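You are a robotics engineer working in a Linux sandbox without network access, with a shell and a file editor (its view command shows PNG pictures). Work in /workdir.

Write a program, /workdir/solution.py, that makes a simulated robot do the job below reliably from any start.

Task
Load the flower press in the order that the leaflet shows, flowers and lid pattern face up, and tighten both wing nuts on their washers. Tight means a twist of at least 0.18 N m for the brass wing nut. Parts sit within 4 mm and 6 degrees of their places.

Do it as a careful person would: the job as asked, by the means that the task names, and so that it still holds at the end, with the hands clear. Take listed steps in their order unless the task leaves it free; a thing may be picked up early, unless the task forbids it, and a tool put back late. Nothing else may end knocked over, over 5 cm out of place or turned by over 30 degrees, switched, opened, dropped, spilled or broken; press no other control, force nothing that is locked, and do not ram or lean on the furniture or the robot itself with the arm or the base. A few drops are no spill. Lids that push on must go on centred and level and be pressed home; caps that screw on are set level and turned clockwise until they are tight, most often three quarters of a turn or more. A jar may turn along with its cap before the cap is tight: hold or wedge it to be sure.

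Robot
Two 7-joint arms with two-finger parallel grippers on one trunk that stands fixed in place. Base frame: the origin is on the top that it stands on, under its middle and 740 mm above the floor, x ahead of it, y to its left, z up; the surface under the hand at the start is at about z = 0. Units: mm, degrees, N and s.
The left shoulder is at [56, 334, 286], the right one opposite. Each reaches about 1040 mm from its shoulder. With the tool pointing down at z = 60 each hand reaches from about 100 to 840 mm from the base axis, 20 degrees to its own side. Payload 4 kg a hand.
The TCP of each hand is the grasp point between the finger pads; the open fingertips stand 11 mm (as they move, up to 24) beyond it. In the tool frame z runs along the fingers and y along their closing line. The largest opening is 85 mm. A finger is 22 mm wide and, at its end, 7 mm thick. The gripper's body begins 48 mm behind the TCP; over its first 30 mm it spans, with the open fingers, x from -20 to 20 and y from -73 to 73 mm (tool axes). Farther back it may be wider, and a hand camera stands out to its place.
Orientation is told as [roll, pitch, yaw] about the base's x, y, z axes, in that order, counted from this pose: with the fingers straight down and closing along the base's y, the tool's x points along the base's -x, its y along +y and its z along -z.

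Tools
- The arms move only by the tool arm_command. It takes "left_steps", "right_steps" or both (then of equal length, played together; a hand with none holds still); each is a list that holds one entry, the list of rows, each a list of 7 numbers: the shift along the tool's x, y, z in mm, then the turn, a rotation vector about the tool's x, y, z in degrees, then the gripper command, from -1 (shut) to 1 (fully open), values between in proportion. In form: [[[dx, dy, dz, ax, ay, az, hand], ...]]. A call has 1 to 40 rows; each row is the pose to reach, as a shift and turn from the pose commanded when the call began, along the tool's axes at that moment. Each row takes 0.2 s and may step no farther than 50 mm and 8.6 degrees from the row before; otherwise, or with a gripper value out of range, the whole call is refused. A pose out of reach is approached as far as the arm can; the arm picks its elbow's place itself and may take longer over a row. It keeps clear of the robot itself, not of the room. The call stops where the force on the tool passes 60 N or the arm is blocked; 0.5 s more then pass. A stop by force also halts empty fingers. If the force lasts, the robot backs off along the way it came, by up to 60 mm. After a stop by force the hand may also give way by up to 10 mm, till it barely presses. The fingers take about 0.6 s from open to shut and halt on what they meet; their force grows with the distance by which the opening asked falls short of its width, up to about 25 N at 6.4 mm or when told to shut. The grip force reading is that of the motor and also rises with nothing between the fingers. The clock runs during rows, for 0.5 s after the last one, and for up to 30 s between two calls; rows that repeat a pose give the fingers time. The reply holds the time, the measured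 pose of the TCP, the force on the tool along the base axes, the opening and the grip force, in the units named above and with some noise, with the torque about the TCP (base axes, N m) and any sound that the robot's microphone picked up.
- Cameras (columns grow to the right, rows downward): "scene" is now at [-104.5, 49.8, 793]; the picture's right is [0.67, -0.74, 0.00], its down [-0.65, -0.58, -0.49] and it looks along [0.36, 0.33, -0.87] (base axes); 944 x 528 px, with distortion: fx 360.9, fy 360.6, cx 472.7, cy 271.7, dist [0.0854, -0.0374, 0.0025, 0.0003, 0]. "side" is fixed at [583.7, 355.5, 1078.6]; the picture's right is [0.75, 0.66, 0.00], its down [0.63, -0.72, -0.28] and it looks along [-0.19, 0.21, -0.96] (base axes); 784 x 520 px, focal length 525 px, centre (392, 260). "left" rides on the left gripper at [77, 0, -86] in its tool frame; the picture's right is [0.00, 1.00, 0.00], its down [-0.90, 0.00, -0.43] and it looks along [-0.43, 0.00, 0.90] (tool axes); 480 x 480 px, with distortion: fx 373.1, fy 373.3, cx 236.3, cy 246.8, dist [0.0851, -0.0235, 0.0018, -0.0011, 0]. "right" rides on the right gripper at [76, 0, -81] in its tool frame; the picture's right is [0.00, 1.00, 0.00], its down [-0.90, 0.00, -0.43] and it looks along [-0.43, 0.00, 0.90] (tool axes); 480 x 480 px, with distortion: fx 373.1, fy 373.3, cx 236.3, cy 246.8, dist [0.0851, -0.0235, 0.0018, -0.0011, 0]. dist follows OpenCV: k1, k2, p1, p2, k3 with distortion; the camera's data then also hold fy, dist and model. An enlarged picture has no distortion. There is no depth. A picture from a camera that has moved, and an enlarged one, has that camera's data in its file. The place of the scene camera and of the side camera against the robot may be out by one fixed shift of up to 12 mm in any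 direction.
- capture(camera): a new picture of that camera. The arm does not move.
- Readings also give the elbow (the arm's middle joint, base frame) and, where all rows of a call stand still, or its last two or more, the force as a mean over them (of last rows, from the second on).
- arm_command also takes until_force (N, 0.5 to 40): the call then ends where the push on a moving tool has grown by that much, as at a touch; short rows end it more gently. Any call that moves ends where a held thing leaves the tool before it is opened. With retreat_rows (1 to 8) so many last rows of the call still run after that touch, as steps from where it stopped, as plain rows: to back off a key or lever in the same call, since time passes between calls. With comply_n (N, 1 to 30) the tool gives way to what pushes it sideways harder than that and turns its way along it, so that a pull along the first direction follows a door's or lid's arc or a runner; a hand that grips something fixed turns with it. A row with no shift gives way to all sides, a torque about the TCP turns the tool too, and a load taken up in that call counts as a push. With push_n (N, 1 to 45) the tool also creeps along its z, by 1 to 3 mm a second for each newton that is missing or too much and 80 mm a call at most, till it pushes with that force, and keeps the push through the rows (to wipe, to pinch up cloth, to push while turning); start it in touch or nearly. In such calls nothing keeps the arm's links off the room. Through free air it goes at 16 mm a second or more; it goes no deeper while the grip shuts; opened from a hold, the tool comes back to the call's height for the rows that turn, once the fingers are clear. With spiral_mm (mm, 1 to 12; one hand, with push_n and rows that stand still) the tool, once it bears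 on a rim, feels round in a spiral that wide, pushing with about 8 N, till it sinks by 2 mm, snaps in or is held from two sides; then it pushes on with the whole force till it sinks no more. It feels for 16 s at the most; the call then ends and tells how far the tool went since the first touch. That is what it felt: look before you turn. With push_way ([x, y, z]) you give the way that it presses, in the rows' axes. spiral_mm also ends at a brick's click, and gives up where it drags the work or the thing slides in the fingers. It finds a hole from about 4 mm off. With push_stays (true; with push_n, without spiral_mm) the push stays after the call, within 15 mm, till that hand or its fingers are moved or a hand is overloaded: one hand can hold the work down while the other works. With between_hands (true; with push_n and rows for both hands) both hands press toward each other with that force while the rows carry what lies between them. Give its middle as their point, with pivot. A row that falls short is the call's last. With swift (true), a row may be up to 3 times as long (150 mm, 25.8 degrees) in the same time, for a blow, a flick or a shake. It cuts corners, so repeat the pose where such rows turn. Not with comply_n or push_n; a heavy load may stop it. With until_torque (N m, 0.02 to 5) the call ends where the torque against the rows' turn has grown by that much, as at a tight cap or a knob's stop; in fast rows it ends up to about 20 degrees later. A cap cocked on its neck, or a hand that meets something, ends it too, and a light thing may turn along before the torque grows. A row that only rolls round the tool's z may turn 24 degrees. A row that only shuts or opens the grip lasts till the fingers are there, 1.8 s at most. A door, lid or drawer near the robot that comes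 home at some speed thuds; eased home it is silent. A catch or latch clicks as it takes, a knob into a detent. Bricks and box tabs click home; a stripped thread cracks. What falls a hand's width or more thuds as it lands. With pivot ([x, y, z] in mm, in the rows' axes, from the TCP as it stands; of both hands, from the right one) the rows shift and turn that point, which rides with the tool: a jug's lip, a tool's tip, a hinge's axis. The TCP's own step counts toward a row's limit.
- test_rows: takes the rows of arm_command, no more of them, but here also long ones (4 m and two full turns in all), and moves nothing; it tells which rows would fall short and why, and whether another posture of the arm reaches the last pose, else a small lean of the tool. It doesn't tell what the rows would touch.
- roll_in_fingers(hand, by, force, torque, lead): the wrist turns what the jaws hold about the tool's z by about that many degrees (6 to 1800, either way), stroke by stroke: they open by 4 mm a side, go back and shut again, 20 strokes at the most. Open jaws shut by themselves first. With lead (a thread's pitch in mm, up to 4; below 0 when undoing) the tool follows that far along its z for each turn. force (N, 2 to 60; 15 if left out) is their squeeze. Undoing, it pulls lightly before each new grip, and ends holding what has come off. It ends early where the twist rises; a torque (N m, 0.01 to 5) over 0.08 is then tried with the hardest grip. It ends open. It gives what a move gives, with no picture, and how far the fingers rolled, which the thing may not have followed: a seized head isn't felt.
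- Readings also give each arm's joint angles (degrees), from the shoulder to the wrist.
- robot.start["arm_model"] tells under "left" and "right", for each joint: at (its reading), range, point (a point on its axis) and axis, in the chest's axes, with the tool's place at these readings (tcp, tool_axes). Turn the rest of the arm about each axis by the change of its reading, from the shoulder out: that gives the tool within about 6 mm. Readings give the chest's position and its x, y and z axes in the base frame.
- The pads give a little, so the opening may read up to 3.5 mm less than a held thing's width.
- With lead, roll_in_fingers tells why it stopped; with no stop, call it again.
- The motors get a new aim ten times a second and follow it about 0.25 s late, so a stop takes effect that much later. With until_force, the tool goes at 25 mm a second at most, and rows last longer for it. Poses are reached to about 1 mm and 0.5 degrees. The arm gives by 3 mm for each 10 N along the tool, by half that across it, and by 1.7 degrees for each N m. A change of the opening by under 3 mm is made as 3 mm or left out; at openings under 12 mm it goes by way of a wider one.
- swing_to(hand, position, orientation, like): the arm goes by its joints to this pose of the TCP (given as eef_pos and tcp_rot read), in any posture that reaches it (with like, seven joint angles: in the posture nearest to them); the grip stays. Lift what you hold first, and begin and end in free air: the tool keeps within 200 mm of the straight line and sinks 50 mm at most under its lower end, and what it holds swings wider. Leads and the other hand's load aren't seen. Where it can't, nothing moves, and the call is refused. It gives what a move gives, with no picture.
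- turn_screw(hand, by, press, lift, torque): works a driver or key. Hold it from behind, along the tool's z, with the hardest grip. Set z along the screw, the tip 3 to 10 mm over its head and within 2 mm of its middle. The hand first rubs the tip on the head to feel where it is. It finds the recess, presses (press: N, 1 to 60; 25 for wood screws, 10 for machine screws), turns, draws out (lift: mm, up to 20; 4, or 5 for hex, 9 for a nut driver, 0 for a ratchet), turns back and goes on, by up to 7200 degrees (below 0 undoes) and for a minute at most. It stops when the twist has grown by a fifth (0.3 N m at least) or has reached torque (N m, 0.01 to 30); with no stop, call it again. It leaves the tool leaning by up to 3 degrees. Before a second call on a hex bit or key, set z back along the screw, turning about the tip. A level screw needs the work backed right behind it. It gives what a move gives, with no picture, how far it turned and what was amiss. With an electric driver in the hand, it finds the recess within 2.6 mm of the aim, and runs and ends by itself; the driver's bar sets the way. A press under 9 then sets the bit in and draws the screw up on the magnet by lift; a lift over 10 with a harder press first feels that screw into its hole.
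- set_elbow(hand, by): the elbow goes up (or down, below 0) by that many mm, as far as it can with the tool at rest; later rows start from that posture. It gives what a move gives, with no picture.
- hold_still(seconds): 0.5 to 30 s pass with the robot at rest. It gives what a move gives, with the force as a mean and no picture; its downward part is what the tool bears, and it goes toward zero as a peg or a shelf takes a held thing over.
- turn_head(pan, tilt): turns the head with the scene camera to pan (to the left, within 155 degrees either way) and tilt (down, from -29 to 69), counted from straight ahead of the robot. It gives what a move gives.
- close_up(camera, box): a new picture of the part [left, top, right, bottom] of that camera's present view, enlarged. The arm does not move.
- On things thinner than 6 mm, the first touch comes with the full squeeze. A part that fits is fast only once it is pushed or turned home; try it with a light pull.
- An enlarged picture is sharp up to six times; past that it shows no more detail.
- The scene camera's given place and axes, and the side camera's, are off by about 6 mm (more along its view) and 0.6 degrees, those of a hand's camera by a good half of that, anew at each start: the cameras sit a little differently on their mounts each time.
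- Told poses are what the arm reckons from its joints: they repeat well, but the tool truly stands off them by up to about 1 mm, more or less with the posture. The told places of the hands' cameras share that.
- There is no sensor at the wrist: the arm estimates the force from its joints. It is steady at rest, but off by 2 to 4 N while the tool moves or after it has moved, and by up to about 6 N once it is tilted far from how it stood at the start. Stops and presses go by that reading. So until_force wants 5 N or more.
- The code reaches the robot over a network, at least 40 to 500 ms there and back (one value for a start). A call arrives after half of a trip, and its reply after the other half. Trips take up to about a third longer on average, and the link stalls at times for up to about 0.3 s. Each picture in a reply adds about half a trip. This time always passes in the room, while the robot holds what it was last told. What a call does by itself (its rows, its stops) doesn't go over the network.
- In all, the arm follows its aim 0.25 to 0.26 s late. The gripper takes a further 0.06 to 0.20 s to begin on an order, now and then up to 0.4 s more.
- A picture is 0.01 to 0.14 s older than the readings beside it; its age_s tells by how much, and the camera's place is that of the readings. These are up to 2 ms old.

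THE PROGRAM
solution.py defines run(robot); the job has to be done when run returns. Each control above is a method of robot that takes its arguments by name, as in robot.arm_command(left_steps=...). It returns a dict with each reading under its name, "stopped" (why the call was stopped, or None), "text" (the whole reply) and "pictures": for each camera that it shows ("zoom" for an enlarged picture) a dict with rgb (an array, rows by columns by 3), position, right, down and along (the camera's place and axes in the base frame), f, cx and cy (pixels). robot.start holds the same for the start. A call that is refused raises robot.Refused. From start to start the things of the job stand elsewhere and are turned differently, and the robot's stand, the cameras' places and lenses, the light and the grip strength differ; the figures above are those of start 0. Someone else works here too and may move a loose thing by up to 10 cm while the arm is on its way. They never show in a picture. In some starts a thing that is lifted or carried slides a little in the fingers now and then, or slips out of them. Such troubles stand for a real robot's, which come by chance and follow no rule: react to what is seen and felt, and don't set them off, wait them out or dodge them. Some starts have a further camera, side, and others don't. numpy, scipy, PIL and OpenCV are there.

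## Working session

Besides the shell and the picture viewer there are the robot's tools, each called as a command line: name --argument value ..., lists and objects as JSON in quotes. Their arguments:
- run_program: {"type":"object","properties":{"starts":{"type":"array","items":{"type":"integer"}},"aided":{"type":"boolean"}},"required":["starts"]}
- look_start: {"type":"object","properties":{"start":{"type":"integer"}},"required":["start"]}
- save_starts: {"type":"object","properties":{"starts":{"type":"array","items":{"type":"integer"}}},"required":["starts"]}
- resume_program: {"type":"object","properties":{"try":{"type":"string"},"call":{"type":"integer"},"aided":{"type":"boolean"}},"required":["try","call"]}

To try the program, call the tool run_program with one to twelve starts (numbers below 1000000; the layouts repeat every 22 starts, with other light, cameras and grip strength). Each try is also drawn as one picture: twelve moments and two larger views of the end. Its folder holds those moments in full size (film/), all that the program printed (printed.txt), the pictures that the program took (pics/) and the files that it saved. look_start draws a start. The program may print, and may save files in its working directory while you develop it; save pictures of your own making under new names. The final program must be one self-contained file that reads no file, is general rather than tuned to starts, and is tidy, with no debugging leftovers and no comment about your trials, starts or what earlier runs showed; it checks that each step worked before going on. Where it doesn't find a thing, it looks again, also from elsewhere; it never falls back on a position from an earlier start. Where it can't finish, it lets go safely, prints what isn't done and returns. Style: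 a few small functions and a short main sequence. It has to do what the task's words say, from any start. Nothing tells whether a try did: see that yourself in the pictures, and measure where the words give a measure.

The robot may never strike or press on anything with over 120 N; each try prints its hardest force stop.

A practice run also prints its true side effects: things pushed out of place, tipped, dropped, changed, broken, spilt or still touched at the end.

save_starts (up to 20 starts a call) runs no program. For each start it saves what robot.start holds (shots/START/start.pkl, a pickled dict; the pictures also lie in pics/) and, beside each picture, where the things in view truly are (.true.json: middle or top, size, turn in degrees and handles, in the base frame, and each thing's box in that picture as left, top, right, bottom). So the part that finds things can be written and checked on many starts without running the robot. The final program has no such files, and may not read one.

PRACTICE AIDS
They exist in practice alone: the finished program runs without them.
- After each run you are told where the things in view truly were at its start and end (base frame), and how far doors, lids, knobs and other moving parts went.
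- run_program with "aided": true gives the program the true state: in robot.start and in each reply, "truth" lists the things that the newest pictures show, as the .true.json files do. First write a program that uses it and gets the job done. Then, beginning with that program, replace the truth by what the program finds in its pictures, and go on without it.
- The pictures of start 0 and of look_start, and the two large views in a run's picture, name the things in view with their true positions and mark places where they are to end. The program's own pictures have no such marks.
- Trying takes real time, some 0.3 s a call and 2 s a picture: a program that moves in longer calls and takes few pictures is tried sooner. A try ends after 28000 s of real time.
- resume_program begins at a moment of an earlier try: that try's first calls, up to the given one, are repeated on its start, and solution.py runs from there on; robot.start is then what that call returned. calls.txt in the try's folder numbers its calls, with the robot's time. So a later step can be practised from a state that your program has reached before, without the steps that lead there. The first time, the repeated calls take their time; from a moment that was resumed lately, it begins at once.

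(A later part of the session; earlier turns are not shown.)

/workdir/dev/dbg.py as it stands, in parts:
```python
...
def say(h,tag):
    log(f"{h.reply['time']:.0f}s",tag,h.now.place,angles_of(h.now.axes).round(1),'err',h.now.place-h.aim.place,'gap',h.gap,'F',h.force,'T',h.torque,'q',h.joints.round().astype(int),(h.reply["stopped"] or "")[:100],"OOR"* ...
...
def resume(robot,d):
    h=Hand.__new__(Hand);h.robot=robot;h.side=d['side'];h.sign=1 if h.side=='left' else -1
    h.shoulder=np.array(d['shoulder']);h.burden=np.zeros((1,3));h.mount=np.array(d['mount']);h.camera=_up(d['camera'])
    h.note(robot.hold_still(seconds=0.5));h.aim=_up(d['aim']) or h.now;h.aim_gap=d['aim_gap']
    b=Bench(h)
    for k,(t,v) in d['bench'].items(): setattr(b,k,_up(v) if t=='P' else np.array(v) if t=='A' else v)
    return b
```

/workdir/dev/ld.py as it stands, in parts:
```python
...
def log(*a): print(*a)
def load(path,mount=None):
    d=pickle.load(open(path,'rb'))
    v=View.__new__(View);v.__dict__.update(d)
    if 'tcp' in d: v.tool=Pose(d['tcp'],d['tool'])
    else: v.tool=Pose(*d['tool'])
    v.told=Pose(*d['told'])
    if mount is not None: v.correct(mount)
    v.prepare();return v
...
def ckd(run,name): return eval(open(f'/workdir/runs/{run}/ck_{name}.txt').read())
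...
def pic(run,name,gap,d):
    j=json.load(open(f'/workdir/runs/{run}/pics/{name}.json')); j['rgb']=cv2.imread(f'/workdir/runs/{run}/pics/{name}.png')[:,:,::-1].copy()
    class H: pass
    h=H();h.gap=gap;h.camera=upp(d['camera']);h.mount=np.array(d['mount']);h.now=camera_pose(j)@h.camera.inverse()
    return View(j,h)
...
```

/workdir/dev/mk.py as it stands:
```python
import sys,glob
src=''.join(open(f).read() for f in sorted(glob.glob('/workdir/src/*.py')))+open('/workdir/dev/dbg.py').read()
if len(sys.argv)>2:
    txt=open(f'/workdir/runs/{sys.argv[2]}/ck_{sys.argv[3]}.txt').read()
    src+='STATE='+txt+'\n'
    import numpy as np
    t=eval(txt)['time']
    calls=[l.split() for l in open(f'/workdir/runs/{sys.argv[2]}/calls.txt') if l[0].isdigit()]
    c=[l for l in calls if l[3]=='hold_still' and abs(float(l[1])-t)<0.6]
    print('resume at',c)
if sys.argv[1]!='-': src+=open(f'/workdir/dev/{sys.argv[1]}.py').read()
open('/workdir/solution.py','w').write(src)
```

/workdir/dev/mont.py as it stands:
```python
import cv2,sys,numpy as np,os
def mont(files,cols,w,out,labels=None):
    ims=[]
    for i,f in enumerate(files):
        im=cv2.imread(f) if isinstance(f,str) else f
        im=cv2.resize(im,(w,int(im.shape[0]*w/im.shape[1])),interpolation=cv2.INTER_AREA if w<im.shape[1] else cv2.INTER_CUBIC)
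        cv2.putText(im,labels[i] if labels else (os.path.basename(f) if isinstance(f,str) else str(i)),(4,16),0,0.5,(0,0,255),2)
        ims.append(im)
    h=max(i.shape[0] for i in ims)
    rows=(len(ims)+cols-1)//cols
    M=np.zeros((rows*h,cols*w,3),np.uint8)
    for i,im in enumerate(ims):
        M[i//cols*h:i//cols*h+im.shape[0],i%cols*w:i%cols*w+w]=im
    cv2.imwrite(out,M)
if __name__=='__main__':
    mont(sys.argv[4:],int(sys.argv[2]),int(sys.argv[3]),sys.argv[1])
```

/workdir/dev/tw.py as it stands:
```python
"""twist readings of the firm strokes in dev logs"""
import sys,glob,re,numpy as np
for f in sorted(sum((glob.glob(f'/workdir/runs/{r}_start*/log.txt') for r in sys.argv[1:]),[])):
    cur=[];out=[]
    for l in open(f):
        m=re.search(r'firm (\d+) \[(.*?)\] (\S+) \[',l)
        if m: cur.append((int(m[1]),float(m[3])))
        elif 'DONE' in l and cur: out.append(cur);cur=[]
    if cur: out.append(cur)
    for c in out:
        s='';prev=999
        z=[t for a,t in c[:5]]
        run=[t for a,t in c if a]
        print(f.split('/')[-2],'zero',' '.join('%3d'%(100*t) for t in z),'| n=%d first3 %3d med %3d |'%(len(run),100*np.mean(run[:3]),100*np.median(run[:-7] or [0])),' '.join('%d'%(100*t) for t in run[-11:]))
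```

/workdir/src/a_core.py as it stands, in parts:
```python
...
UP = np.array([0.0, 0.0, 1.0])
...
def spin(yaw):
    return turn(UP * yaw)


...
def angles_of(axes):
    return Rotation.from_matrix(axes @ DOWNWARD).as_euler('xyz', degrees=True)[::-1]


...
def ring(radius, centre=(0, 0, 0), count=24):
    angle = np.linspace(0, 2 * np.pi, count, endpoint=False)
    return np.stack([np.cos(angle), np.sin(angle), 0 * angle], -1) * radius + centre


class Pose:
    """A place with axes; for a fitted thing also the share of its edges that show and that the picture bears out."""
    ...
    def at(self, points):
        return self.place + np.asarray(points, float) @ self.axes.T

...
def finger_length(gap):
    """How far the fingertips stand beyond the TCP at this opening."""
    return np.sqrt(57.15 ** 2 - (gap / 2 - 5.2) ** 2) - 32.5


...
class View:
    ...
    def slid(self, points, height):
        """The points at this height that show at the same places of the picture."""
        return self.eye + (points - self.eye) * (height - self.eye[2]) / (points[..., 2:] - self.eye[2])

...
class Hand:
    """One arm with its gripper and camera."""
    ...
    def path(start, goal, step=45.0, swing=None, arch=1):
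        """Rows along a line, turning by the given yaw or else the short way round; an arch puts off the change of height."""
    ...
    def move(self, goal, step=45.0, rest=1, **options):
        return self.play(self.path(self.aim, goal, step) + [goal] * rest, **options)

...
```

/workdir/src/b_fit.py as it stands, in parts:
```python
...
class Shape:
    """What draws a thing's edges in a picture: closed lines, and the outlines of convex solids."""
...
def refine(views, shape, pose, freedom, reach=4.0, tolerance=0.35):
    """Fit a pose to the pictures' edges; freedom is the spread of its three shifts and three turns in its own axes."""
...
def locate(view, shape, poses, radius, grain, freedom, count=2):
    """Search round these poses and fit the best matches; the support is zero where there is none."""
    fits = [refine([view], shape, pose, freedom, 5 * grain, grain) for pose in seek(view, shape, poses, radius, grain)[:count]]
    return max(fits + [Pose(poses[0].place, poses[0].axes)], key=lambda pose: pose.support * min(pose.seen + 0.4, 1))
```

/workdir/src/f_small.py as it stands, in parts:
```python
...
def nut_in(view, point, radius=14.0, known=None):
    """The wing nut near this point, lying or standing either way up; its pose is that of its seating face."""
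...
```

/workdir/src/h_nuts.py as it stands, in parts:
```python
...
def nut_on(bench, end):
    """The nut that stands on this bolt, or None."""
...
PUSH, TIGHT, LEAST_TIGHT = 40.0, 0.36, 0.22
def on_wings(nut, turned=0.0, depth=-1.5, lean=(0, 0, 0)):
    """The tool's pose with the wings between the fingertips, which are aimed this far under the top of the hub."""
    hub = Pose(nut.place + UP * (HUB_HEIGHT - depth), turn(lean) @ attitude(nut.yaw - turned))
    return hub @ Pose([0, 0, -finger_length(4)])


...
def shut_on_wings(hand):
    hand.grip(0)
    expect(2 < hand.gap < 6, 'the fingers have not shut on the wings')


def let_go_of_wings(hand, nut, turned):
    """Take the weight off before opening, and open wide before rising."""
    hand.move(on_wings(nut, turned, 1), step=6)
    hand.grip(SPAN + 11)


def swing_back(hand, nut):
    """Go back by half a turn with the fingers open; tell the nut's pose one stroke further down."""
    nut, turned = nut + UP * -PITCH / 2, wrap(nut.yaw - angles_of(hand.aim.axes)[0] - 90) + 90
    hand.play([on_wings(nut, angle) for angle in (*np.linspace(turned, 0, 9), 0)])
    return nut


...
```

```bash
cd /workdir && cat dev/dbg.py; sed -n 712,718p runs/046_start44/calls.txt; cat runs/046_start44/pics/000_left.json; cat dev/x10.py | head -30
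```

```text
import pickle as _pk
np.set_printoptions(precision=2,suppress=True,linewidth=200)
_N=[0]
def save(view,name,**extra):
    _N[0]+=1
    d={k:v for k,v in view.__dict__.items() if k not in('colour','clear')}
    d.update(tool=(view.tool.place,view.tool.axes),told=(view.told.place,view.told.axes),**extra)
    _pk.dump(d,open(f'v{_N[0]:03d}_{name}.pkl','wb'))
LOG=open('log.txt','w')
def log(*a):
    print(*a,file=LOG,flush=True)
def ps(p): return f'{p.place} ypr{angles_of(p.axes@DOWNWARD)} s{p.support:.2f}/{p.seen:.2f}'
def say(h,tag):
    log(f"{h.reply['time']:.0f}s",tag,h.now.place,angles_of(h.now.axes).round(1),'err',h.now.place-h.aim.place,'gap',h.gap,'F',h.force,'T',h.torque,'q',h.joints.round().astype(int),(h.reply["stopped"] or "")[:100],"OOR"*("out of reach" in h.reply["text"]))
def _pl(p): return None if p is None else [p.place.tolist(),np.asarray(p.axes).tolist()]
def _up(p): return None if p is None else Pose(p[0],np.array(p[1]))
def ck(b,name):
    h=b.hand
    d=dict(side=h.side,shoulder=h.shoulder.tolist(),mount=h.mount.tolist(),camera=_pl(h.camera),aim=_pl(h.aim),aim_gap=h.aim_gap,time=h.reply['time'],bench={})
    for k,v in b.__dict__.items():
        if isinstance(v,Pose): d['bench'][k]=('P',_pl(v))
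        elif isinstance(v,(set,dict)): d['bench'][k]=('V',v)
        elif isinstance(v,np.ndarray): d['bench'][k]=('A',v.tolist())
        elif isinstance(v,(int,float,str,type(None))): d['bench'][k]=('V',float(v) if isinstance(v,float) else v)
    h.note(h.robot.hold_still(seconds=0.5))
    d['time']=h.reply['time']
    open(f'ck_{name}.txt','w').write(repr(d))
def resume(robot,d):
    h=Hand.__new__(Hand);h.robot=robot;h.side=d['side'];h.sign=1 if h.side=='left' else -1
    h.shoulder=np.array(d['shoulder']);h.burden=np.zeros((1,3));h.mount=np.array(d['mount']);h.camera=_up(d['camera'])
    h.note(robot.hold_still(seconds=0.5));h.aim=_up(d['aim']) or h.now;h.aim_gap=d['aim_gap']
    b=Bench(h)
    for k,(t,v) in d['bench'].items(): setattr(b,k,_up(v) if t=='P' else np.array(v) if t=='A' else v)
    return b
712 941.5 s arm_command
713 942.6 s arm_command
714 942.7 s capture
715 945.8 s arm_command
716 945.8 s capture
717 947.0 s arm_command
718 948.4 s arm_command
{"position": [90.3, 662.6, 438.4], "right": [0.0013, 1.0, -0.0011], "down": [0.9031, -0.0007, 0.4295], "along": [0.4295, -0.0015, -0.9031], "f": 373.1, "cx": 236.3, "cy": 246.8, "fy": 373.3, "dist": [0.0851, -0.0235, 0.0018, -0.0011, 0], "model": "radial", "age_s": 0.048}def run(robot):
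    bench=resume(robot,STATE); hand=bench.hand; end=1
    nut=reach_over(bench,end)
    for k in range(12):
        free_stroke(hand,nut); nut=swing_back(hand,nut)
    bench.nut=nut
    ck(bench,'seat')
    y0=follow_press(bench,end,nut)
    shut_on_wings(hand); give=np.zeros(3); turned=0
    for ang,push in LEANS:
        lean=bench.press.axes[:,1]*-ang*end
        yaw=bench.press.yaw
        for k in range(30):
            if k>3: turned+=6
            give+=(hand.force-UP*push)/[3,3,4]*(0.3 if k>3 else 1)
            hand.move(on_wings(nut,turned,0,lean)+give,step=4)
            A=bench.press.axes
            y=follow_press(bench,end,nut) if k>3 and k%2 else bench.press.yaw
            log('E',ang,push,turned,'F',hand.force@A,'T',hand.torque@A,'tilt',np.degrees(-hand.now.axes[:,2]@A)[:2],'gap',hand.gap,'press',round(wrap(y-y0),1))
            if abs(wrap(y-yaw))>3 or turned>=200: break
        if turned>=200: break
    let_go_of_wings(hand,nut,turned)
LEANS=[(3,40),(5,40),(7,40),(7,50)]
```

save_starts --starts '[44]'

```text
shots/44: start.pkl, pics/000_scene.true.json, pics/000_right.true.json, pics/000_left.true.json, pics/000_side.true.json
```

```bash
cd /workdir && python - <<'EOF'
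import pickle,numpy as np
exec(open('/workdir/dev/ld.py').read())
s=pickle.load(open('shots/44/start.pkl','rb'))
class R: start=s
h=Hand(R,'left')
d=dict(side='left',shoulder=h.shoulder.tolist(),mount=[0]*6,camera=[h.camera.place.tolist(),h.camera.axes.tolist()],aim=None,aim_gap=45.0,bench={'top':('V',52.6),'press':('P',[[419,601,0],spin(109).tolist()])})
open('dev/x13.py','w').write('STATE='+repr(d)+'''
def air(hand,nut,tag,step):
    T=[]
    for turned in range(step,181,step):
        hand.move(on_wings(nut,turned),step=4); T.append(hand.torque[2])
    log('AIR',tag,'mean %.3f'%np.mean(T),np.array(T))
    swing_back(hand,nut)
def run(robot):
    b=resume(robot,STATE); hand=b.hand; end=1
    nut=Pose(hand.now.at([0,0,finger_length(4)])-UP*11.5,spin(angles_of(hand.now.axes)[0])); hand.aim=on_wings(nut)
    say(hand,'start'); lean=b.press.axes[:,1]*-3*end
    for stroke in range(2):
        shut_on_wings(hand); give=np.zeros(3); T=[]
        for turned in [0]*5+list(range(10,181 if stroke==0 else 81,10)):
            give+=(hand.force-UP*PUSH)/[3,3,4]*(0.3 if turned else 1)
            hand.move(on_wings(nut,turned,0,lean)+give,step=4); T.append(hand.torque[2])
            log('  firm',turned,hand.force,hand.torque,give,hand.gap)
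        hand.move(on_wings(nut,turned-10,0,lean)+give); let_go_of_wings(hand,nut,turned-10)
        log('FIRM',stroke,np.array(T[:5]),'mean %.3f'%np.mean(T[5:]),np.array(T[5:]))
        if stroke==0:
            nut=swing_back(hand,nut); air(hand,nut,'10',10); air(hand,nut,'20',20)
    hand.move(hand.aim+UP*60); nut_on(b,end)
''')
EOF
python dev/mk.py x13
```

```text
(no output)
```

resume_program --try "046_start44" --call 715

```text
start 44: the program ran to its end; ended at 1047 s after 80 calls; force stops 0; side effects: none; picture: runs/048_start44/film.png
truly, at the start (base frame, mm): flower press base middle [422.0, 599.0, 33.0], turned 111.0 degrees; corrugated card layer middle [643.0, 649.0, 14.0], turned -176.0 degrees; blue daisy blotter middle [178.0, 503.0, 14.0], turned 175.0 degrees; corrugated card layer middle [185.0, 586.0, 14.0], turned 175.0 degrees; cream fern blotter middle [648.0, 566.0, 14.0], turned -176.0 degrees; corrugated card layer middle [653.0, 483.0, 14.0], turned -176.0 degrees; pink viola blotter middle [192.0, 669.0, 14.0], turned 175.0 degrees; corrugated card layer middle [172.0, 421.0, 14.0], turned 175.0 degrees; wooden press lid middle [658.0, 401.0, 17.0], turned -176.0 degrees; steel washer middle [457.0, 403.0, 16.0], turned 170.0 degrees; steel washer middle [408.0, 411.0, 16.0], turned 170.0 degrees; brass wing nut middle [350.0, 379.0, 6.0], turned -67.0 degrees; brass wing nut middle [342.0, 650.0, 6.0], turned 93.0 degrees; flower press leaflet middle [451.0, 210.0, 133.0], turned 173.0 degrees; pressing block middle [290.0, -200.0, 18.0], turned 20.0 degrees; white tray middle [580.0, -35.0, 12.0], turned 0.0 degrees
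truly, at the end (base frame, mm): flower press base middle [419.0, 600.0, 33.0], turned 109.0 degrees; corrugated card layer middle [419.0, 600.0, 25.0], turned 109.0 degrees; blue daisy blotter middle [420.0, 600.0, 22.0], turned -71.0 degrees; corrugated card layer middle [419.0, 600.0, 41.0], turned -71.0 degrees; cream fern blotter middle [419.0, 600.0, 29.0], turned 109.0 degrees; corrugated card layer middle [419.0, 600.0, 18.0], turned -72.0 degrees; pink viola blotter middle [419.0, 600.0, 37.0], turned -71.0 degrees; corrugated card layer middle [419.0, 600.0, 33.0], turned -71.0 degrees; wooden press lid middle [419.0, 600.0, 48.0], turned 109.0 degrees; steel washer middle [396.0, 669.0, 54.0], turned 166.0 degrees; steel washer middle [443.0, 531.0, 54.0], turned -174.0 degrees; brass wing nut middle [396.0, 669.0, 64.0], turned 5.0 degrees; brass wing nut middle [442.0, 531.0, 64.0], turned -150.0 degrees; hardware block middle [433.0, 409.0, 8.0], turned 168.0 degrees; ribbed drying rack middle [182.0, 545.0, 6.0], turned 175.0 degrees; flower press leaflet middle [451.0, 210.0, 133.0], turned 173.0 degrees
truly, parts that move: pink mailer left inner wall turns from 90 (shut) to 0 (open) degrees: 0 at the start, 0 to 0 on the way, 0 at the end; pink mailer left wall top turns from 90 (shut) to 0 (open) degrees: 0 at the start, 0 to 0 on the way, 0 at the end
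```

```bash
cd /workdir && python dev/final.py >/dev/null; grep -v "  firm" runs/048_start44/log.txt | cut -c1-220; grep "  firm" runs/048_start44/log.txt | head -12; grep "  firm" runs/048_start44/log.txt | tail -9
```

```text
947s start [395.8 668.7  91.9] [-104.9   -0.2   -0.1] err [ 0.06  0.07 -0.  ] gap 44.8 F [ 0.6 -0.8  1. ] T [0.03 0.16 0.3 ] q [-10  49  60  99 -48  62  12]  
FIRM 0 [0.37 0.33 0.32 0.34 0.35] mean 0.333 [0.31 0.29 0.33 0.32 0.36 0.42 0.35 0.27 0.34 0.31 0.48 0.39 0.21 0.32 0.34 0.34 0.33 0.29]
AIR 10 mean 0.266 [0.25 0.29 0.23 0.2  0.3  0.23 0.29 0.28 0.36 0.31 0.23 0.28 0.28 0.33 0.27 0.15 0.25 0.25]
AIR 20 mean 0.217 [0.21 0.17 0.25 0.26 0.17 0.17 0.29 0.21 0.22]
FIRM 1 [0.36 0.32 0.36 0.34 0.35] mean 0.350 [0.33 0.37 0.35 0.41 0.42 0.33 0.27 0.32]
top [419.94 601.27  52.6 ] ypr[108.87   0.     0.  ] s1.00/1.00
NUT ON? [396.57 670.05  55.29] ypr[4.75 0.25 0.34] s0.94/1.00 [ 0.25 -0.29 -2.71]
  firm 0 [-2.4 -3.9 23.6] [-0.3   0.39  0.37] [ 0.23 -0.27 -9.75] 3.2
  firm 0 [-2.  -2.5 28.4] [-0.32  0.3   0.33] [ -0.57  -1.57 -13.85] 3.2
  firm 0 [-1.  -2.5 32.8] [-0.3   0.27  0.32] [ -1.23  -2.4  -16.75] 3.2
  firm 0 [-0.4 -0.7 35.9] [-0.33  0.31  0.34] [ -1.57  -3.23 -18.55] 3.2
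  firm 0 [-0.6 -1.  38.1] [-0.32  0.3   0.35] [ -1.7   -3.47 -19.58] 3.2
  firm 10 [-2.7 -0.8 36.9] [-0.23  0.19  0.31] [ -1.76  -3.57 -19.72] 3.2
  firm 20 [-3.1 -2.7 37. ] [-0.03  0.06  0.29] [ -2.03  -3.65 -19.95] 3.2
  firm 30 [ 0.1 -1.3 36.3] [-0.06  0.35  0.33] [ -2.34  -3.92 -20.18] 3.2
  firm 40 [-0.9 -1.5 36.5] [-0.02  0.09  0.32] [ -2.33  -4.05 -20.45] 3.2
  firm 50 [-3.  -0.8 37.4] [ 0.02 -0.07  0.36] [ -2.42  -4.2  -20.72] 3.2
  firm 60 [-3.1 -1.4 36.4] [ 0.02 -0.06  0.42] [ -2.72  -4.28 -20.91] 3.6
  firm 70 [ 0.2  1.6 36.4] [-0.41  0.15  0.35] [ -3.03  -4.42 -21.18] 3.6
  firm 0 [-1.3 -0.4 38.4] [-0.24 -0.02  0.35] [ -2.53  -3.13 -20.42] 3.2
  firm 10 [ 0.4 -2.8 39.1] [0.06 0.23 0.33] [ -2.66  -3.17 -20.54] 3.2
  firm 20 [-0.6 -2.3 38.2] [ 0.05 -0.1   0.37] [ -2.62  -3.45 -20.61] 3.2
  firm 30 [ 2.3 -1.7 38.3] [0.07 0.08 0.35] [ -2.68  -3.68 -20.75] 3.2
  firm 40 [ 0.4 -0.4 39.7] [-0.04 -0.11  0.41] [ -2.45  -3.85 -20.87] 3.2
  firm 50 [ 1.5  0.3 36.9] [-0.19  0.08  0.42] [ -2.41  -3.89 -20.9 ] 3.6
  firm 60 [ 0.3  0.7 36.7] [-0.31 -0.06  0.33] [ -2.26  -3.86 -21.13] 3.6
  firm 70 [ 1.4 -0.8 37.1] [-0.14  0.14  0.27] [ -2.23  -3.79 -21.38] 3.6
  firm 80 [-0.7 -0.2 37.3] [-0.14 -0.15  0.32] [ -2.09  -3.87 -21.59] 3.6
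```

```bash
cd /workdir; cat > dev/t70.py <<'EOF'
exec(open('/workdir/dev/ld.py').read())
import re
TIP=Shape([ring(2)],pitch=0.3); TOP=Shape([ring(6),ring(3.25)],pitch=0.3)
d0=ckd('044_start34','left0'); d0['mount']=[0]*6
def rise(v):
    guess=v.slid(v.eye+v.axes@np.append((np.array(v.rgb.shape[:2])/2-v.centre)/v.focal,1),64)
    nut=nut_in(v,guess,6)
    top=refine([v],TOP,Pose(v.slid(nut.at(UP*10),65)),(1,1,0,0,0,0),0.6,0.1)
    tip=locate(v,TIP,[Pose(top.place)],1.5,0.1,(0.5,0.5,0,0,0,0))
    s=(top.place-v.eye); slope=s[:2]/-s[2]
    h=(top.place-tip.place)[:2]@slope/(slope@slope); side=np.cross(slope,(top.place-tip.place)[:2])/norm(slope)
    tip2=locate(v,TIP,[Pose(v.slid(nut.at(UP*10),65))],1.5,0.1,(0.5,0.5,0,0,0,0))
    h2=(v.slid(nut.at(UP*10),65)-tip2.place)[:2]@slope/(slope@slope)
    return 'rise %.2f (%.2f) side %.2f  sup %.2f %.2f %.2f slope %.2f z %.1f'%(h,h2,side,nut.support,top.support,tip.support,norm(slope),nut.place[2])
def finals(run):
    calls=[l.split() for l in open(f'/workdir/runs/{run}/calls.txt') if l[0].isdigit() and l.split()[3]!='hold_still']
    t=''.join({'arm_command':'a','capture':'C','close_up':'z','set_elbow':'e','swing_to':'s'}[c[3]] for c in calls)
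    fs=sorted((f for f in glob.glob(f'/workdir/runs/{run}/pics/*.png') if not os.path.basename(f).startswith('000')),key=lambda f:int(os.path.basename(f).split('_')[0]))
    idx=np.cumsum([c in 'Cz' for c in t]); idx=idx-idx[-1]+len(fs)-1
    return [os.path.basename(fs[idx[m.end()-1]])[:-4] for m in re.finditer(r'(Caa|Caaaaaaaa)Ca{4,7}e?a?Cz',t) if m.start()>len(t)/2]
if __name__=='__main__':
    from multiprocessing import Pool
    def job(run):
        names=finals(run) if not run.startswith('048') else [os.path.basename(sorted(glob.glob(f'/workdir/runs/{run}/pics/*zoom.png'))[-1])[:-4]]
        return '\n'.join(f'{run} {n} '+rise(pic(run,n,45,d0)) for n in names)
    runs=[os.path.basename(r) for p in sys.argv[1:] for r in sorted(glob.glob(f'/workdir/runs/{p}_start*')) if os.path.exists(r+'/calls.txt')]
    with Pool(8) as p:
        for o in p.imap(job,runs): print(o)
EOF
nproc; python dev/t70.py 048 046 044 043 2>&1 | grep -v Warn
```

```text
2
  h=(top.place-tip.place)[:2]@slope/(slope@slope); side=np.cross(slope,(top.place-tip.place)[:2])/norm(slope)
  h=(top.place-tip.place)[:2]@slope/(slope@slope); side=np.cross(slope,(top.place-tip.place)[:2])/norm(slope)
  h=(top.place-tip.place)[:2]@slope/(slope@slope); side=np.cross(slope,(top.place-tip.place)[:2])/norm(slope)
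  h=(top.place-tip.place)[:2]@slope/(slope@slope); side=np.cross(slope,(top.place-tip.place)[:2])/norm(slope)
  h=(top.place-tip.place)[:2]@slope/(slope@slope); side=np.cross(slope,(top.place-tip.place)[:2])/norm(slope)
  h=(top.place-tip.place)[:2]@slope/(slope@slope); side=np.cross(slope,(top.place-tip.place)[:2])/norm(slope)
  h=(top.place-tip.place)[:2]@slope/(slope@slope); side=np.cross(slope,(top.place-tip.place)[:2])/norm(slope)
  h=(top.place-tip.place)[:2]@slope/(slope@slope); side=np.cross(slope,(top.place-tip.place)[:2])/norm(slope)
048_start44 852_zoom rise 0.04 (0.04) side 0.01  sup 0.94 0.60 1.00 slope 0.51 z 55.4
046_start44 610_zoom rise -0.31 (-0.31) side -0.01  sup 0.94 0.68 0.98 slope 0.52 z 54.9
046_start44 787_zoom rise 0.64 (0.66) side -0.00  sup 0.96 0.50 1.00 slope 0.51 z 55.7
046_start45 663_zoom rise -0.31 (-0.29) side -0.00  sup 0.92 0.39 1.00 slope 0.52 z 49.7
046_start45 878_zoom rise -0.29 (-0.32) side 0.00  sup 0.92 0.38 0.98 slope 0.51 z 49.3
046_start46 649_zoom rise -0.49 (-0.28) side -0.10  sup 0.95 0.40 1.00 slope 0.54 z 57.6
046_start46 855_zoom rise -0.09 (-0.35) side 0.08  sup 0.96 0.40 1.00 slope 0.52 z 57.5
046_start47 581_zoom rise -0.38 (-0.33) side -0.04  sup 0.95 0.51 0.95 slope 0.55 z 56.3
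046_start47 831_zoom rise -0.47 (-0.36) side -0.06  sup 0.94 0.46 1.00 slope 0.56 z 56.4
046_start48 688_zoom rise -0.31 (-0.29) side 0.02  sup 0.96 0.42 0.98 slope 0.50 z 50.3
046_start48 918_zoom rise -0.28 (-0.28) side -0.00  sup 0.96 0.39 1.00 slope 0.51 z 50.2
046_start49 628_zoom rise -0.50 (-0.29) side -0.02  sup 0.94 0.39 0.95 slope 0.51 z 57.5
046_start49 872_zoom rise -0.06 (-0.40) side 0.04  sup 0.95 0.46 0.88 slope 0.54 z 58.4
046_start50 756_zoom rise -0.35 (-0.34) side 0.00  sup 0.95 0.62 1.00 slope 0.50 z 51.8
046_start50 1052_zoom rise -0.31 (-0.32) side 0.00  sup 0.95 0.48 0.98 slope 0.52 z 51.2
046_start52 619_zoom rise -0.17 (-0.41) side -0.01  sup 0.96 0.44 0.83 slope 0.56 z 57.7
046_start52 829_zoom rise -0.43 (-0.32) side 0.14  sup 0.90 0.44 0.55 slope 0.52 z 58.7
046_start54 624_zoom rise -0.32 (-0.34) side -0.01  sup 0.96 0.67 1.00 slope 0.53 z 55.1
046_start54 831_zoom rise -0.32 (-0.30) side 0.01  sup 0.96 0.55 1.00 slope 0.54 z 55.6
046_start55 619_zoom rise -0.31 (-0.31) side 0.00  sup 0.95 0.67 0.98 slope 0.52 z 55.7
046_start55 905_zoom rise -0.45 (-0.38) side 0.05  sup 0.91 0.59 0.93 slope 0.52 z 55.5
046_start82 751_zoom rise -0.29 (-0.33) side 0.01  sup 0.96 0.82 1.00 slope 0.53 z 52.9
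046_start82 1012_zoom rise -0.28 (-0.35) side -0.00  sup 0.96 0.80 1.00 slope 0.49 z 52.9
044_start125 703_zoom rise -0.31 (-0.32) side -0.00  sup 0.97 0.58 1.00 slope 0.49 z 51.2
044_start125 913_zoom rise -0.33 (-0.33) side 0.01  sup 0.95 0.51 0.95 slope 0.52 z 51.2
044_start34 648_zoom rise -0.28 (-0.31) side -0.01  sup 0.95 0.69 0.95 slope 0.53 z 54.6
044_start34 930_zoom rise -0.35 (-0.34) side 0.00  sup 0.95 0.84 1.00 slope 0.54 z 54.0
044_start35 640_zoom rise -0.61 (-0.24) side 0.12  sup 0.94 0.42 0.57 slope 0.50 z 60.1
044_start35 888_zoom rise -0.80 (-0.48) side -0.12  sup 0.94 0.46 0.52 slope 0.55 z 60.0
044_start36 607_zoom rise -0.29 (-0.30) side 0.01  sup 0.95 0.85 1.00 slope 0.55 z 53.8
044_start36 824_zoom rise -0.38 (-0.41) side 0.03  sup 0.96 0.76 0.86 slope 0.52 z 52.6
044_start39 597_zoom rise -0.28 (-0.32) side -0.02  sup 0.96 0.80 0.98 slope 0.53 z 52.9
044_start39 807_zoom rise -0.29 (-0.32) side 0.01  sup 0.96 0.79 0.98 slope 0.54 z 53.4
044_start40 636_zoom rise -0.29 (-0.31) side 0.00  sup 0.94 0.81 1.00 slope 0.52 z 54.5
044_start40 897_zoom rise -0.30 (-0.34) side 0.01  sup 0.96 0.83 0.93 slope 0.53 z 53.7
044_start41 623_zoom rise -0.42 (-0.43) side -0.01  sup 0.96 0.79 0.98 slope 0.51 z 55.5
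044_start41 838_zoom rise -0.50 (-0.31) side -0.01  sup 0.95 0.41 0.79 slope 0.54 z 56.9
044_start42 651_zoom rise -0.37 (-0.36) side 0.01  sup 0.96 0.37 1.00 slope 0.49 z 49.6
044_start42 898_zoom rise -0.39 (-0.38) side -0.02  sup 0.94 0.38 1.00 slope 0.51 z 49.5
044_start43 651_zoom rise -0.34 (-0.32) side -0.01  sup 0.95 0.67 1.00 slope 0.49 z 55.5
044_start43 864_zoom rise -0.32 (-0.33) side 0.01  sup 0.94 0.55 0.98 slope 0.52 z 55.9
044_start51 622_zoom rise -0.27 (-0.33) side -0.12  sup 0.97 0.44 1.00 slope 0.54 z 57.1
044_start51 868_zoom rise -0.58 (-0.36) side -0.10  sup 0.95 0.40 1.00 slope 0.54 z 57.5
044_start53 629_zoom rise -0.22 (-0.38) side 0.08  sup 0.95 0.44 1.00 slope 0.53 z 56.8
044_start53 907_zoom rise -0.39 (-0.37) side 0.00  sup 0.95 0.70 0.98 slope 0.51 z 55.7
044_start60 629_zoom rise -0.17 (-0.40) side 0.05  sup 0.95 0.40 0.90 slope 0.54 z 57.5
044_start60 874_zoom rise -0.59 (-0.31) side -0.03  sup 0.95 0.38 0.62 slope 0.54 z 58.3
043_start22 656_zoom rise -0.42 (-0.31) side 0.06  sup 0.95 0.40 1.00 slope 0.54 z 56.5
043_start22 886_zoom rise -0.44 (-0.36) side -0.05  sup 0.95 0.51 1.00 slope 0.53 z 56.0
043_start23 589_zoom rise -0.30 (-0.29) side -0.00  sup 0.95 0.84 1.00 slope 0.54 z 53.3
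043_start23 922_zoom rise -0.32 (-0.30) side 0.01  sup 0.91 0.83 0.95 slope 0.49 z 53.0
043_start24 658_zoom rise -0.40 (-0.28) side -0.05  sup 0.95 0.48 1.00 slope 0.52 z 56.5
043_start24 902_zoom rise -0.29 (-0.35) side -0.07  sup 0.97 0.45 0.98 slope 0.54 z 56.7
043_start25 720_zoom rise -0.45 (-0.32) side 0.16  sup 0.95 0.46 0.95 slope 0.53 z 57.8
043_start25 983_zoom rise -0.29 (-0.42) side -0.05  sup 0.95 0.46 0.88 slope 0.49 z 57.0
043_start26 672_zoom rise -0.08 (-0.48) side 0.01  sup 0.95 0.44 0.67 slope 0.51 z 58.9
043_start26 914_zoom rise -0.57 (-0.33) side 0.28  sup 0.95 0.42 0.48 slope 0.56 z 59.9
043_start27 614_zoom rise -0.38 (-0.22) side 0.14  sup 0.95 0.43 0.60 slope 0.51 z 58.6
043_start27 863_zoom rise -0.53 (-0.44) side -0.10  sup 0.94 0.47 0.67 slope 0.50 z 57.8
043_start28 664_zoom rise -0.30 (-0.30) side 0.01  sup 0.95 0.64 1.00 slope 0.51 z 55.4
043_start28 910_zoom rise -0.33 (-0.34) side -0.01  sup 0.95 0.77 0.98 slope 0.51 z 54.4

043_start30 620_zoom rise -0.28 (-0.29) side 0.02  sup 0.96 0.39 0.98 slope 0.50 z 50.5
043_start30 865_zoom rise -0.31 (-0.31) side 0.00  sup 0.86 0.42 1.00 slope 0.53 z 50.8
043_start31 766_zoom rise -0.46 (-0.38) side 0.04  sup 0.96 0.46 0.98 slope 0.53 z 56.4
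043_start31 1087_zoom rise -0.42 (-0.36) side -0.07  sup 0.95 0.40 0.95 slope 0.54 z 57.0
043_start32 648_zoom rise -0.32 (-0.41) side -0.07  sup 0.97 0.47 0.98 slope 0.53 z 56.7
043_start32 913_zoom rise -0.53 (-0.32) side -0.04  sup 0.95 0.41 1.00 slope 0.54 z 57.2
043_start33 633_zoom rise -0.32 (-0.30) side -0.06  sup 0.95 0.48 1.00 slope 0.52 z 57.0
043_start33 885_zoom rise -0.25 (-0.39) side -0.12  sup 0.94 0.48 0.88 slope 0.52 z 57.0
```

```bash
cd /workdir; cat > dev/t71.py <<'EOF'
import glob,re,numpy as np
rng=np.random.default_rng(0)
C=[]
for f in sorted(sum((glob.glob(f'/workdir/runs/{r}_start*/log.txt') for r in ('043','044','045')),[])):
    cur=[]
    for l in open(f):
        m=re.search(r'firm (\d+) \[(.*?)\] (\S+) \[',l)
        if m:
            if int(m[1]): cur.append((int(m[1]),float(m[3])))
        elif 'DONE' in l and cur: C.append((f.split('/')[-2],np.array(cur)));cur=[]
    if cur: C.append((f.split('/')[-2],np.array(cur)))
sig=[];tails=[];byang=[];ac=[]
for n,c in C:
    t=c[:,1]; free=t[:-9]; b=free.mean(); sig.append(free.std(ddof=1)); tails.append(t[-12:]-b)
    r=free-b; ac.append((r[1:]*r[:-1]).mean()/r.var()); byang+=list(zip(c[:-9,0],r))
print(len(C),'sigma',np.sort(sig).round(3)); print('autocorr',np.mean(ac).round(2))
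print('mean tail',np.mean(tails,0).round(2)); print('sd tail',np.std(tails,0).round(2))
byang=np.array(byang); print('by angle',[round(byang[byang[:,0]==a,1].mean(),3) for a in range(10,181,10)])
for s in (0.06,0.08,0.11):
  for name,k,thr,idle,off in (('3/.36 idle10',3,.36,10,.08),('3/.36 idle18',3,.36,18,.08),('4/.35 idle12',4,.35,12,.08),('4/.36 idle12',4,.36,12,.08),('5/.33 idle12',5,.33,12,.08)):
    out=[]
    for _ in range(6000):
        n0=rng.uniform(15,38); real=np.maximum(np.arange(70)-n0,0)*0.047
        t=np.r_[rng.normal(-off,s,idle),real+rng.normal(0,s,70)]
        for i in range(idle+1,len(t)):
            if t[i-k:i].mean()>thr-0.16 and t[i-k:i].mean()-np.median(t[:i-7])>thr: break
        out.append(real[i-idle-1])
    out=np.array(out); print(s,name,'mean %.3f  p99 %.2f  P(<.215) %.4f  P(0) %.4f'%(out.mean(),np.percentile(out,99),((out<.215)&(out>0)).mean(),(out==0).mean()))
EOF
python dev/t71.py
```

```text
54 sigma [0.024 0.04  0.04  0.045 0.048 0.049 0.051 0.052 0.053 0.053 0.053 0.055
 0.056 0.059 0.059 0.06  0.062 0.062 0.065 0.066 0.066 0.067 0.067 0.068
 0.068 0.069 0.07  0.07  0.071 0.071 0.072 0.073 0.073 0.074 0.075 0.075
 0.076 0.078 0.08  0.08  0.084 0.084 0.084 0.087 0.088 0.088 0.09  0.094
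 0.095 0.1   0.106 0.108 0.111 0.113]
autocorr 0.08
mean tail [ 0.   -0.01  0.03  0.02  0.07  0.12  0.15  0.2   0.22  0.31  0.39  0.46]
sd tail [0.07 0.08 0.09 0.08 0.1  0.09 0.08 0.09 0.07 0.07 0.06 0.08]
by angle [np.float64(0.034), np.float64(0.014), np.float64(0.005), np.float64(-0.008), np.float64(0.002), np.float64(-0.006), np.float64(0.001), np.float64(0.004), np.float64(0.011), np.float64(0.0), np.float64(-0.009), np.float64(-0.002), np.float64(-0.003), np.float64(-0.026), np.float64(-0.013), np.float64(-0.003), np.float64(0.0), np.float64(-0.006)]
0.06 3/.36 idle10 mean 0.412  p99 0.50  P(<.215) 0.0000  P(0) 0.0000
0.06 3/.36 idle18 mean 0.400  p99 0.49  P(<.215) 0.0000  P(0) 0.0000
0.06 4/.35 idle12 mean 0.424  p99 0.51  P(<.215) 0.0000  P(0) 0.0000
0.06 4/.36 idle12 mean 0.434  p99 0.52  P(<.215) 0.0000  P(0) 0.0000
0.06 5/.33 idle12 mean 0.427  p99 0.50  P(<.215) 0.0000  P(0) 0.0000
0.08 3/.36 idle10 mean 0.410  p99 0.53  P(<.215) 0.0000  P(0) 0.0000
0.08 3/.36 idle18 mean 0.398  p99 0.51  P(<.215) 0.0000  P(0) 0.0000
0.08 4/.35 idle12 mean 0.422  p99 0.53  P(<.215) 0.0000  P(0) 0.0000
0.08 4/.36 idle12 mean 0.432  p99 0.54  P(<.215) 0.0000  P(0) 0.0000
0.08 5/.33 idle12 mean 0.427  p99 0.53  P(<.215) 0.0000  P(0) 0.0000
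0.11 3/.36 idle10 mean 0.403  p99 0.55  P(<.215) 0.0015  P(0) 0.0007
0.11 3/.36 idle18 mean 0.392  p99 0.55  P(<.215) 0.0045  P(0) 0.0002
0.11 4/.35 idle12 mean 0.418  p99 0.56  P(<.215) 0.0002  P(0) 0.0000
0.11 4/.36 idle12 mean 0.430  p99 0.57  P(<.215) 0.0002  P(0) 0.0002
0.11 5/.33 idle12 mean 0.424  p99 0.56  P(<.215) 0.0000  P(0) 0.0000
```

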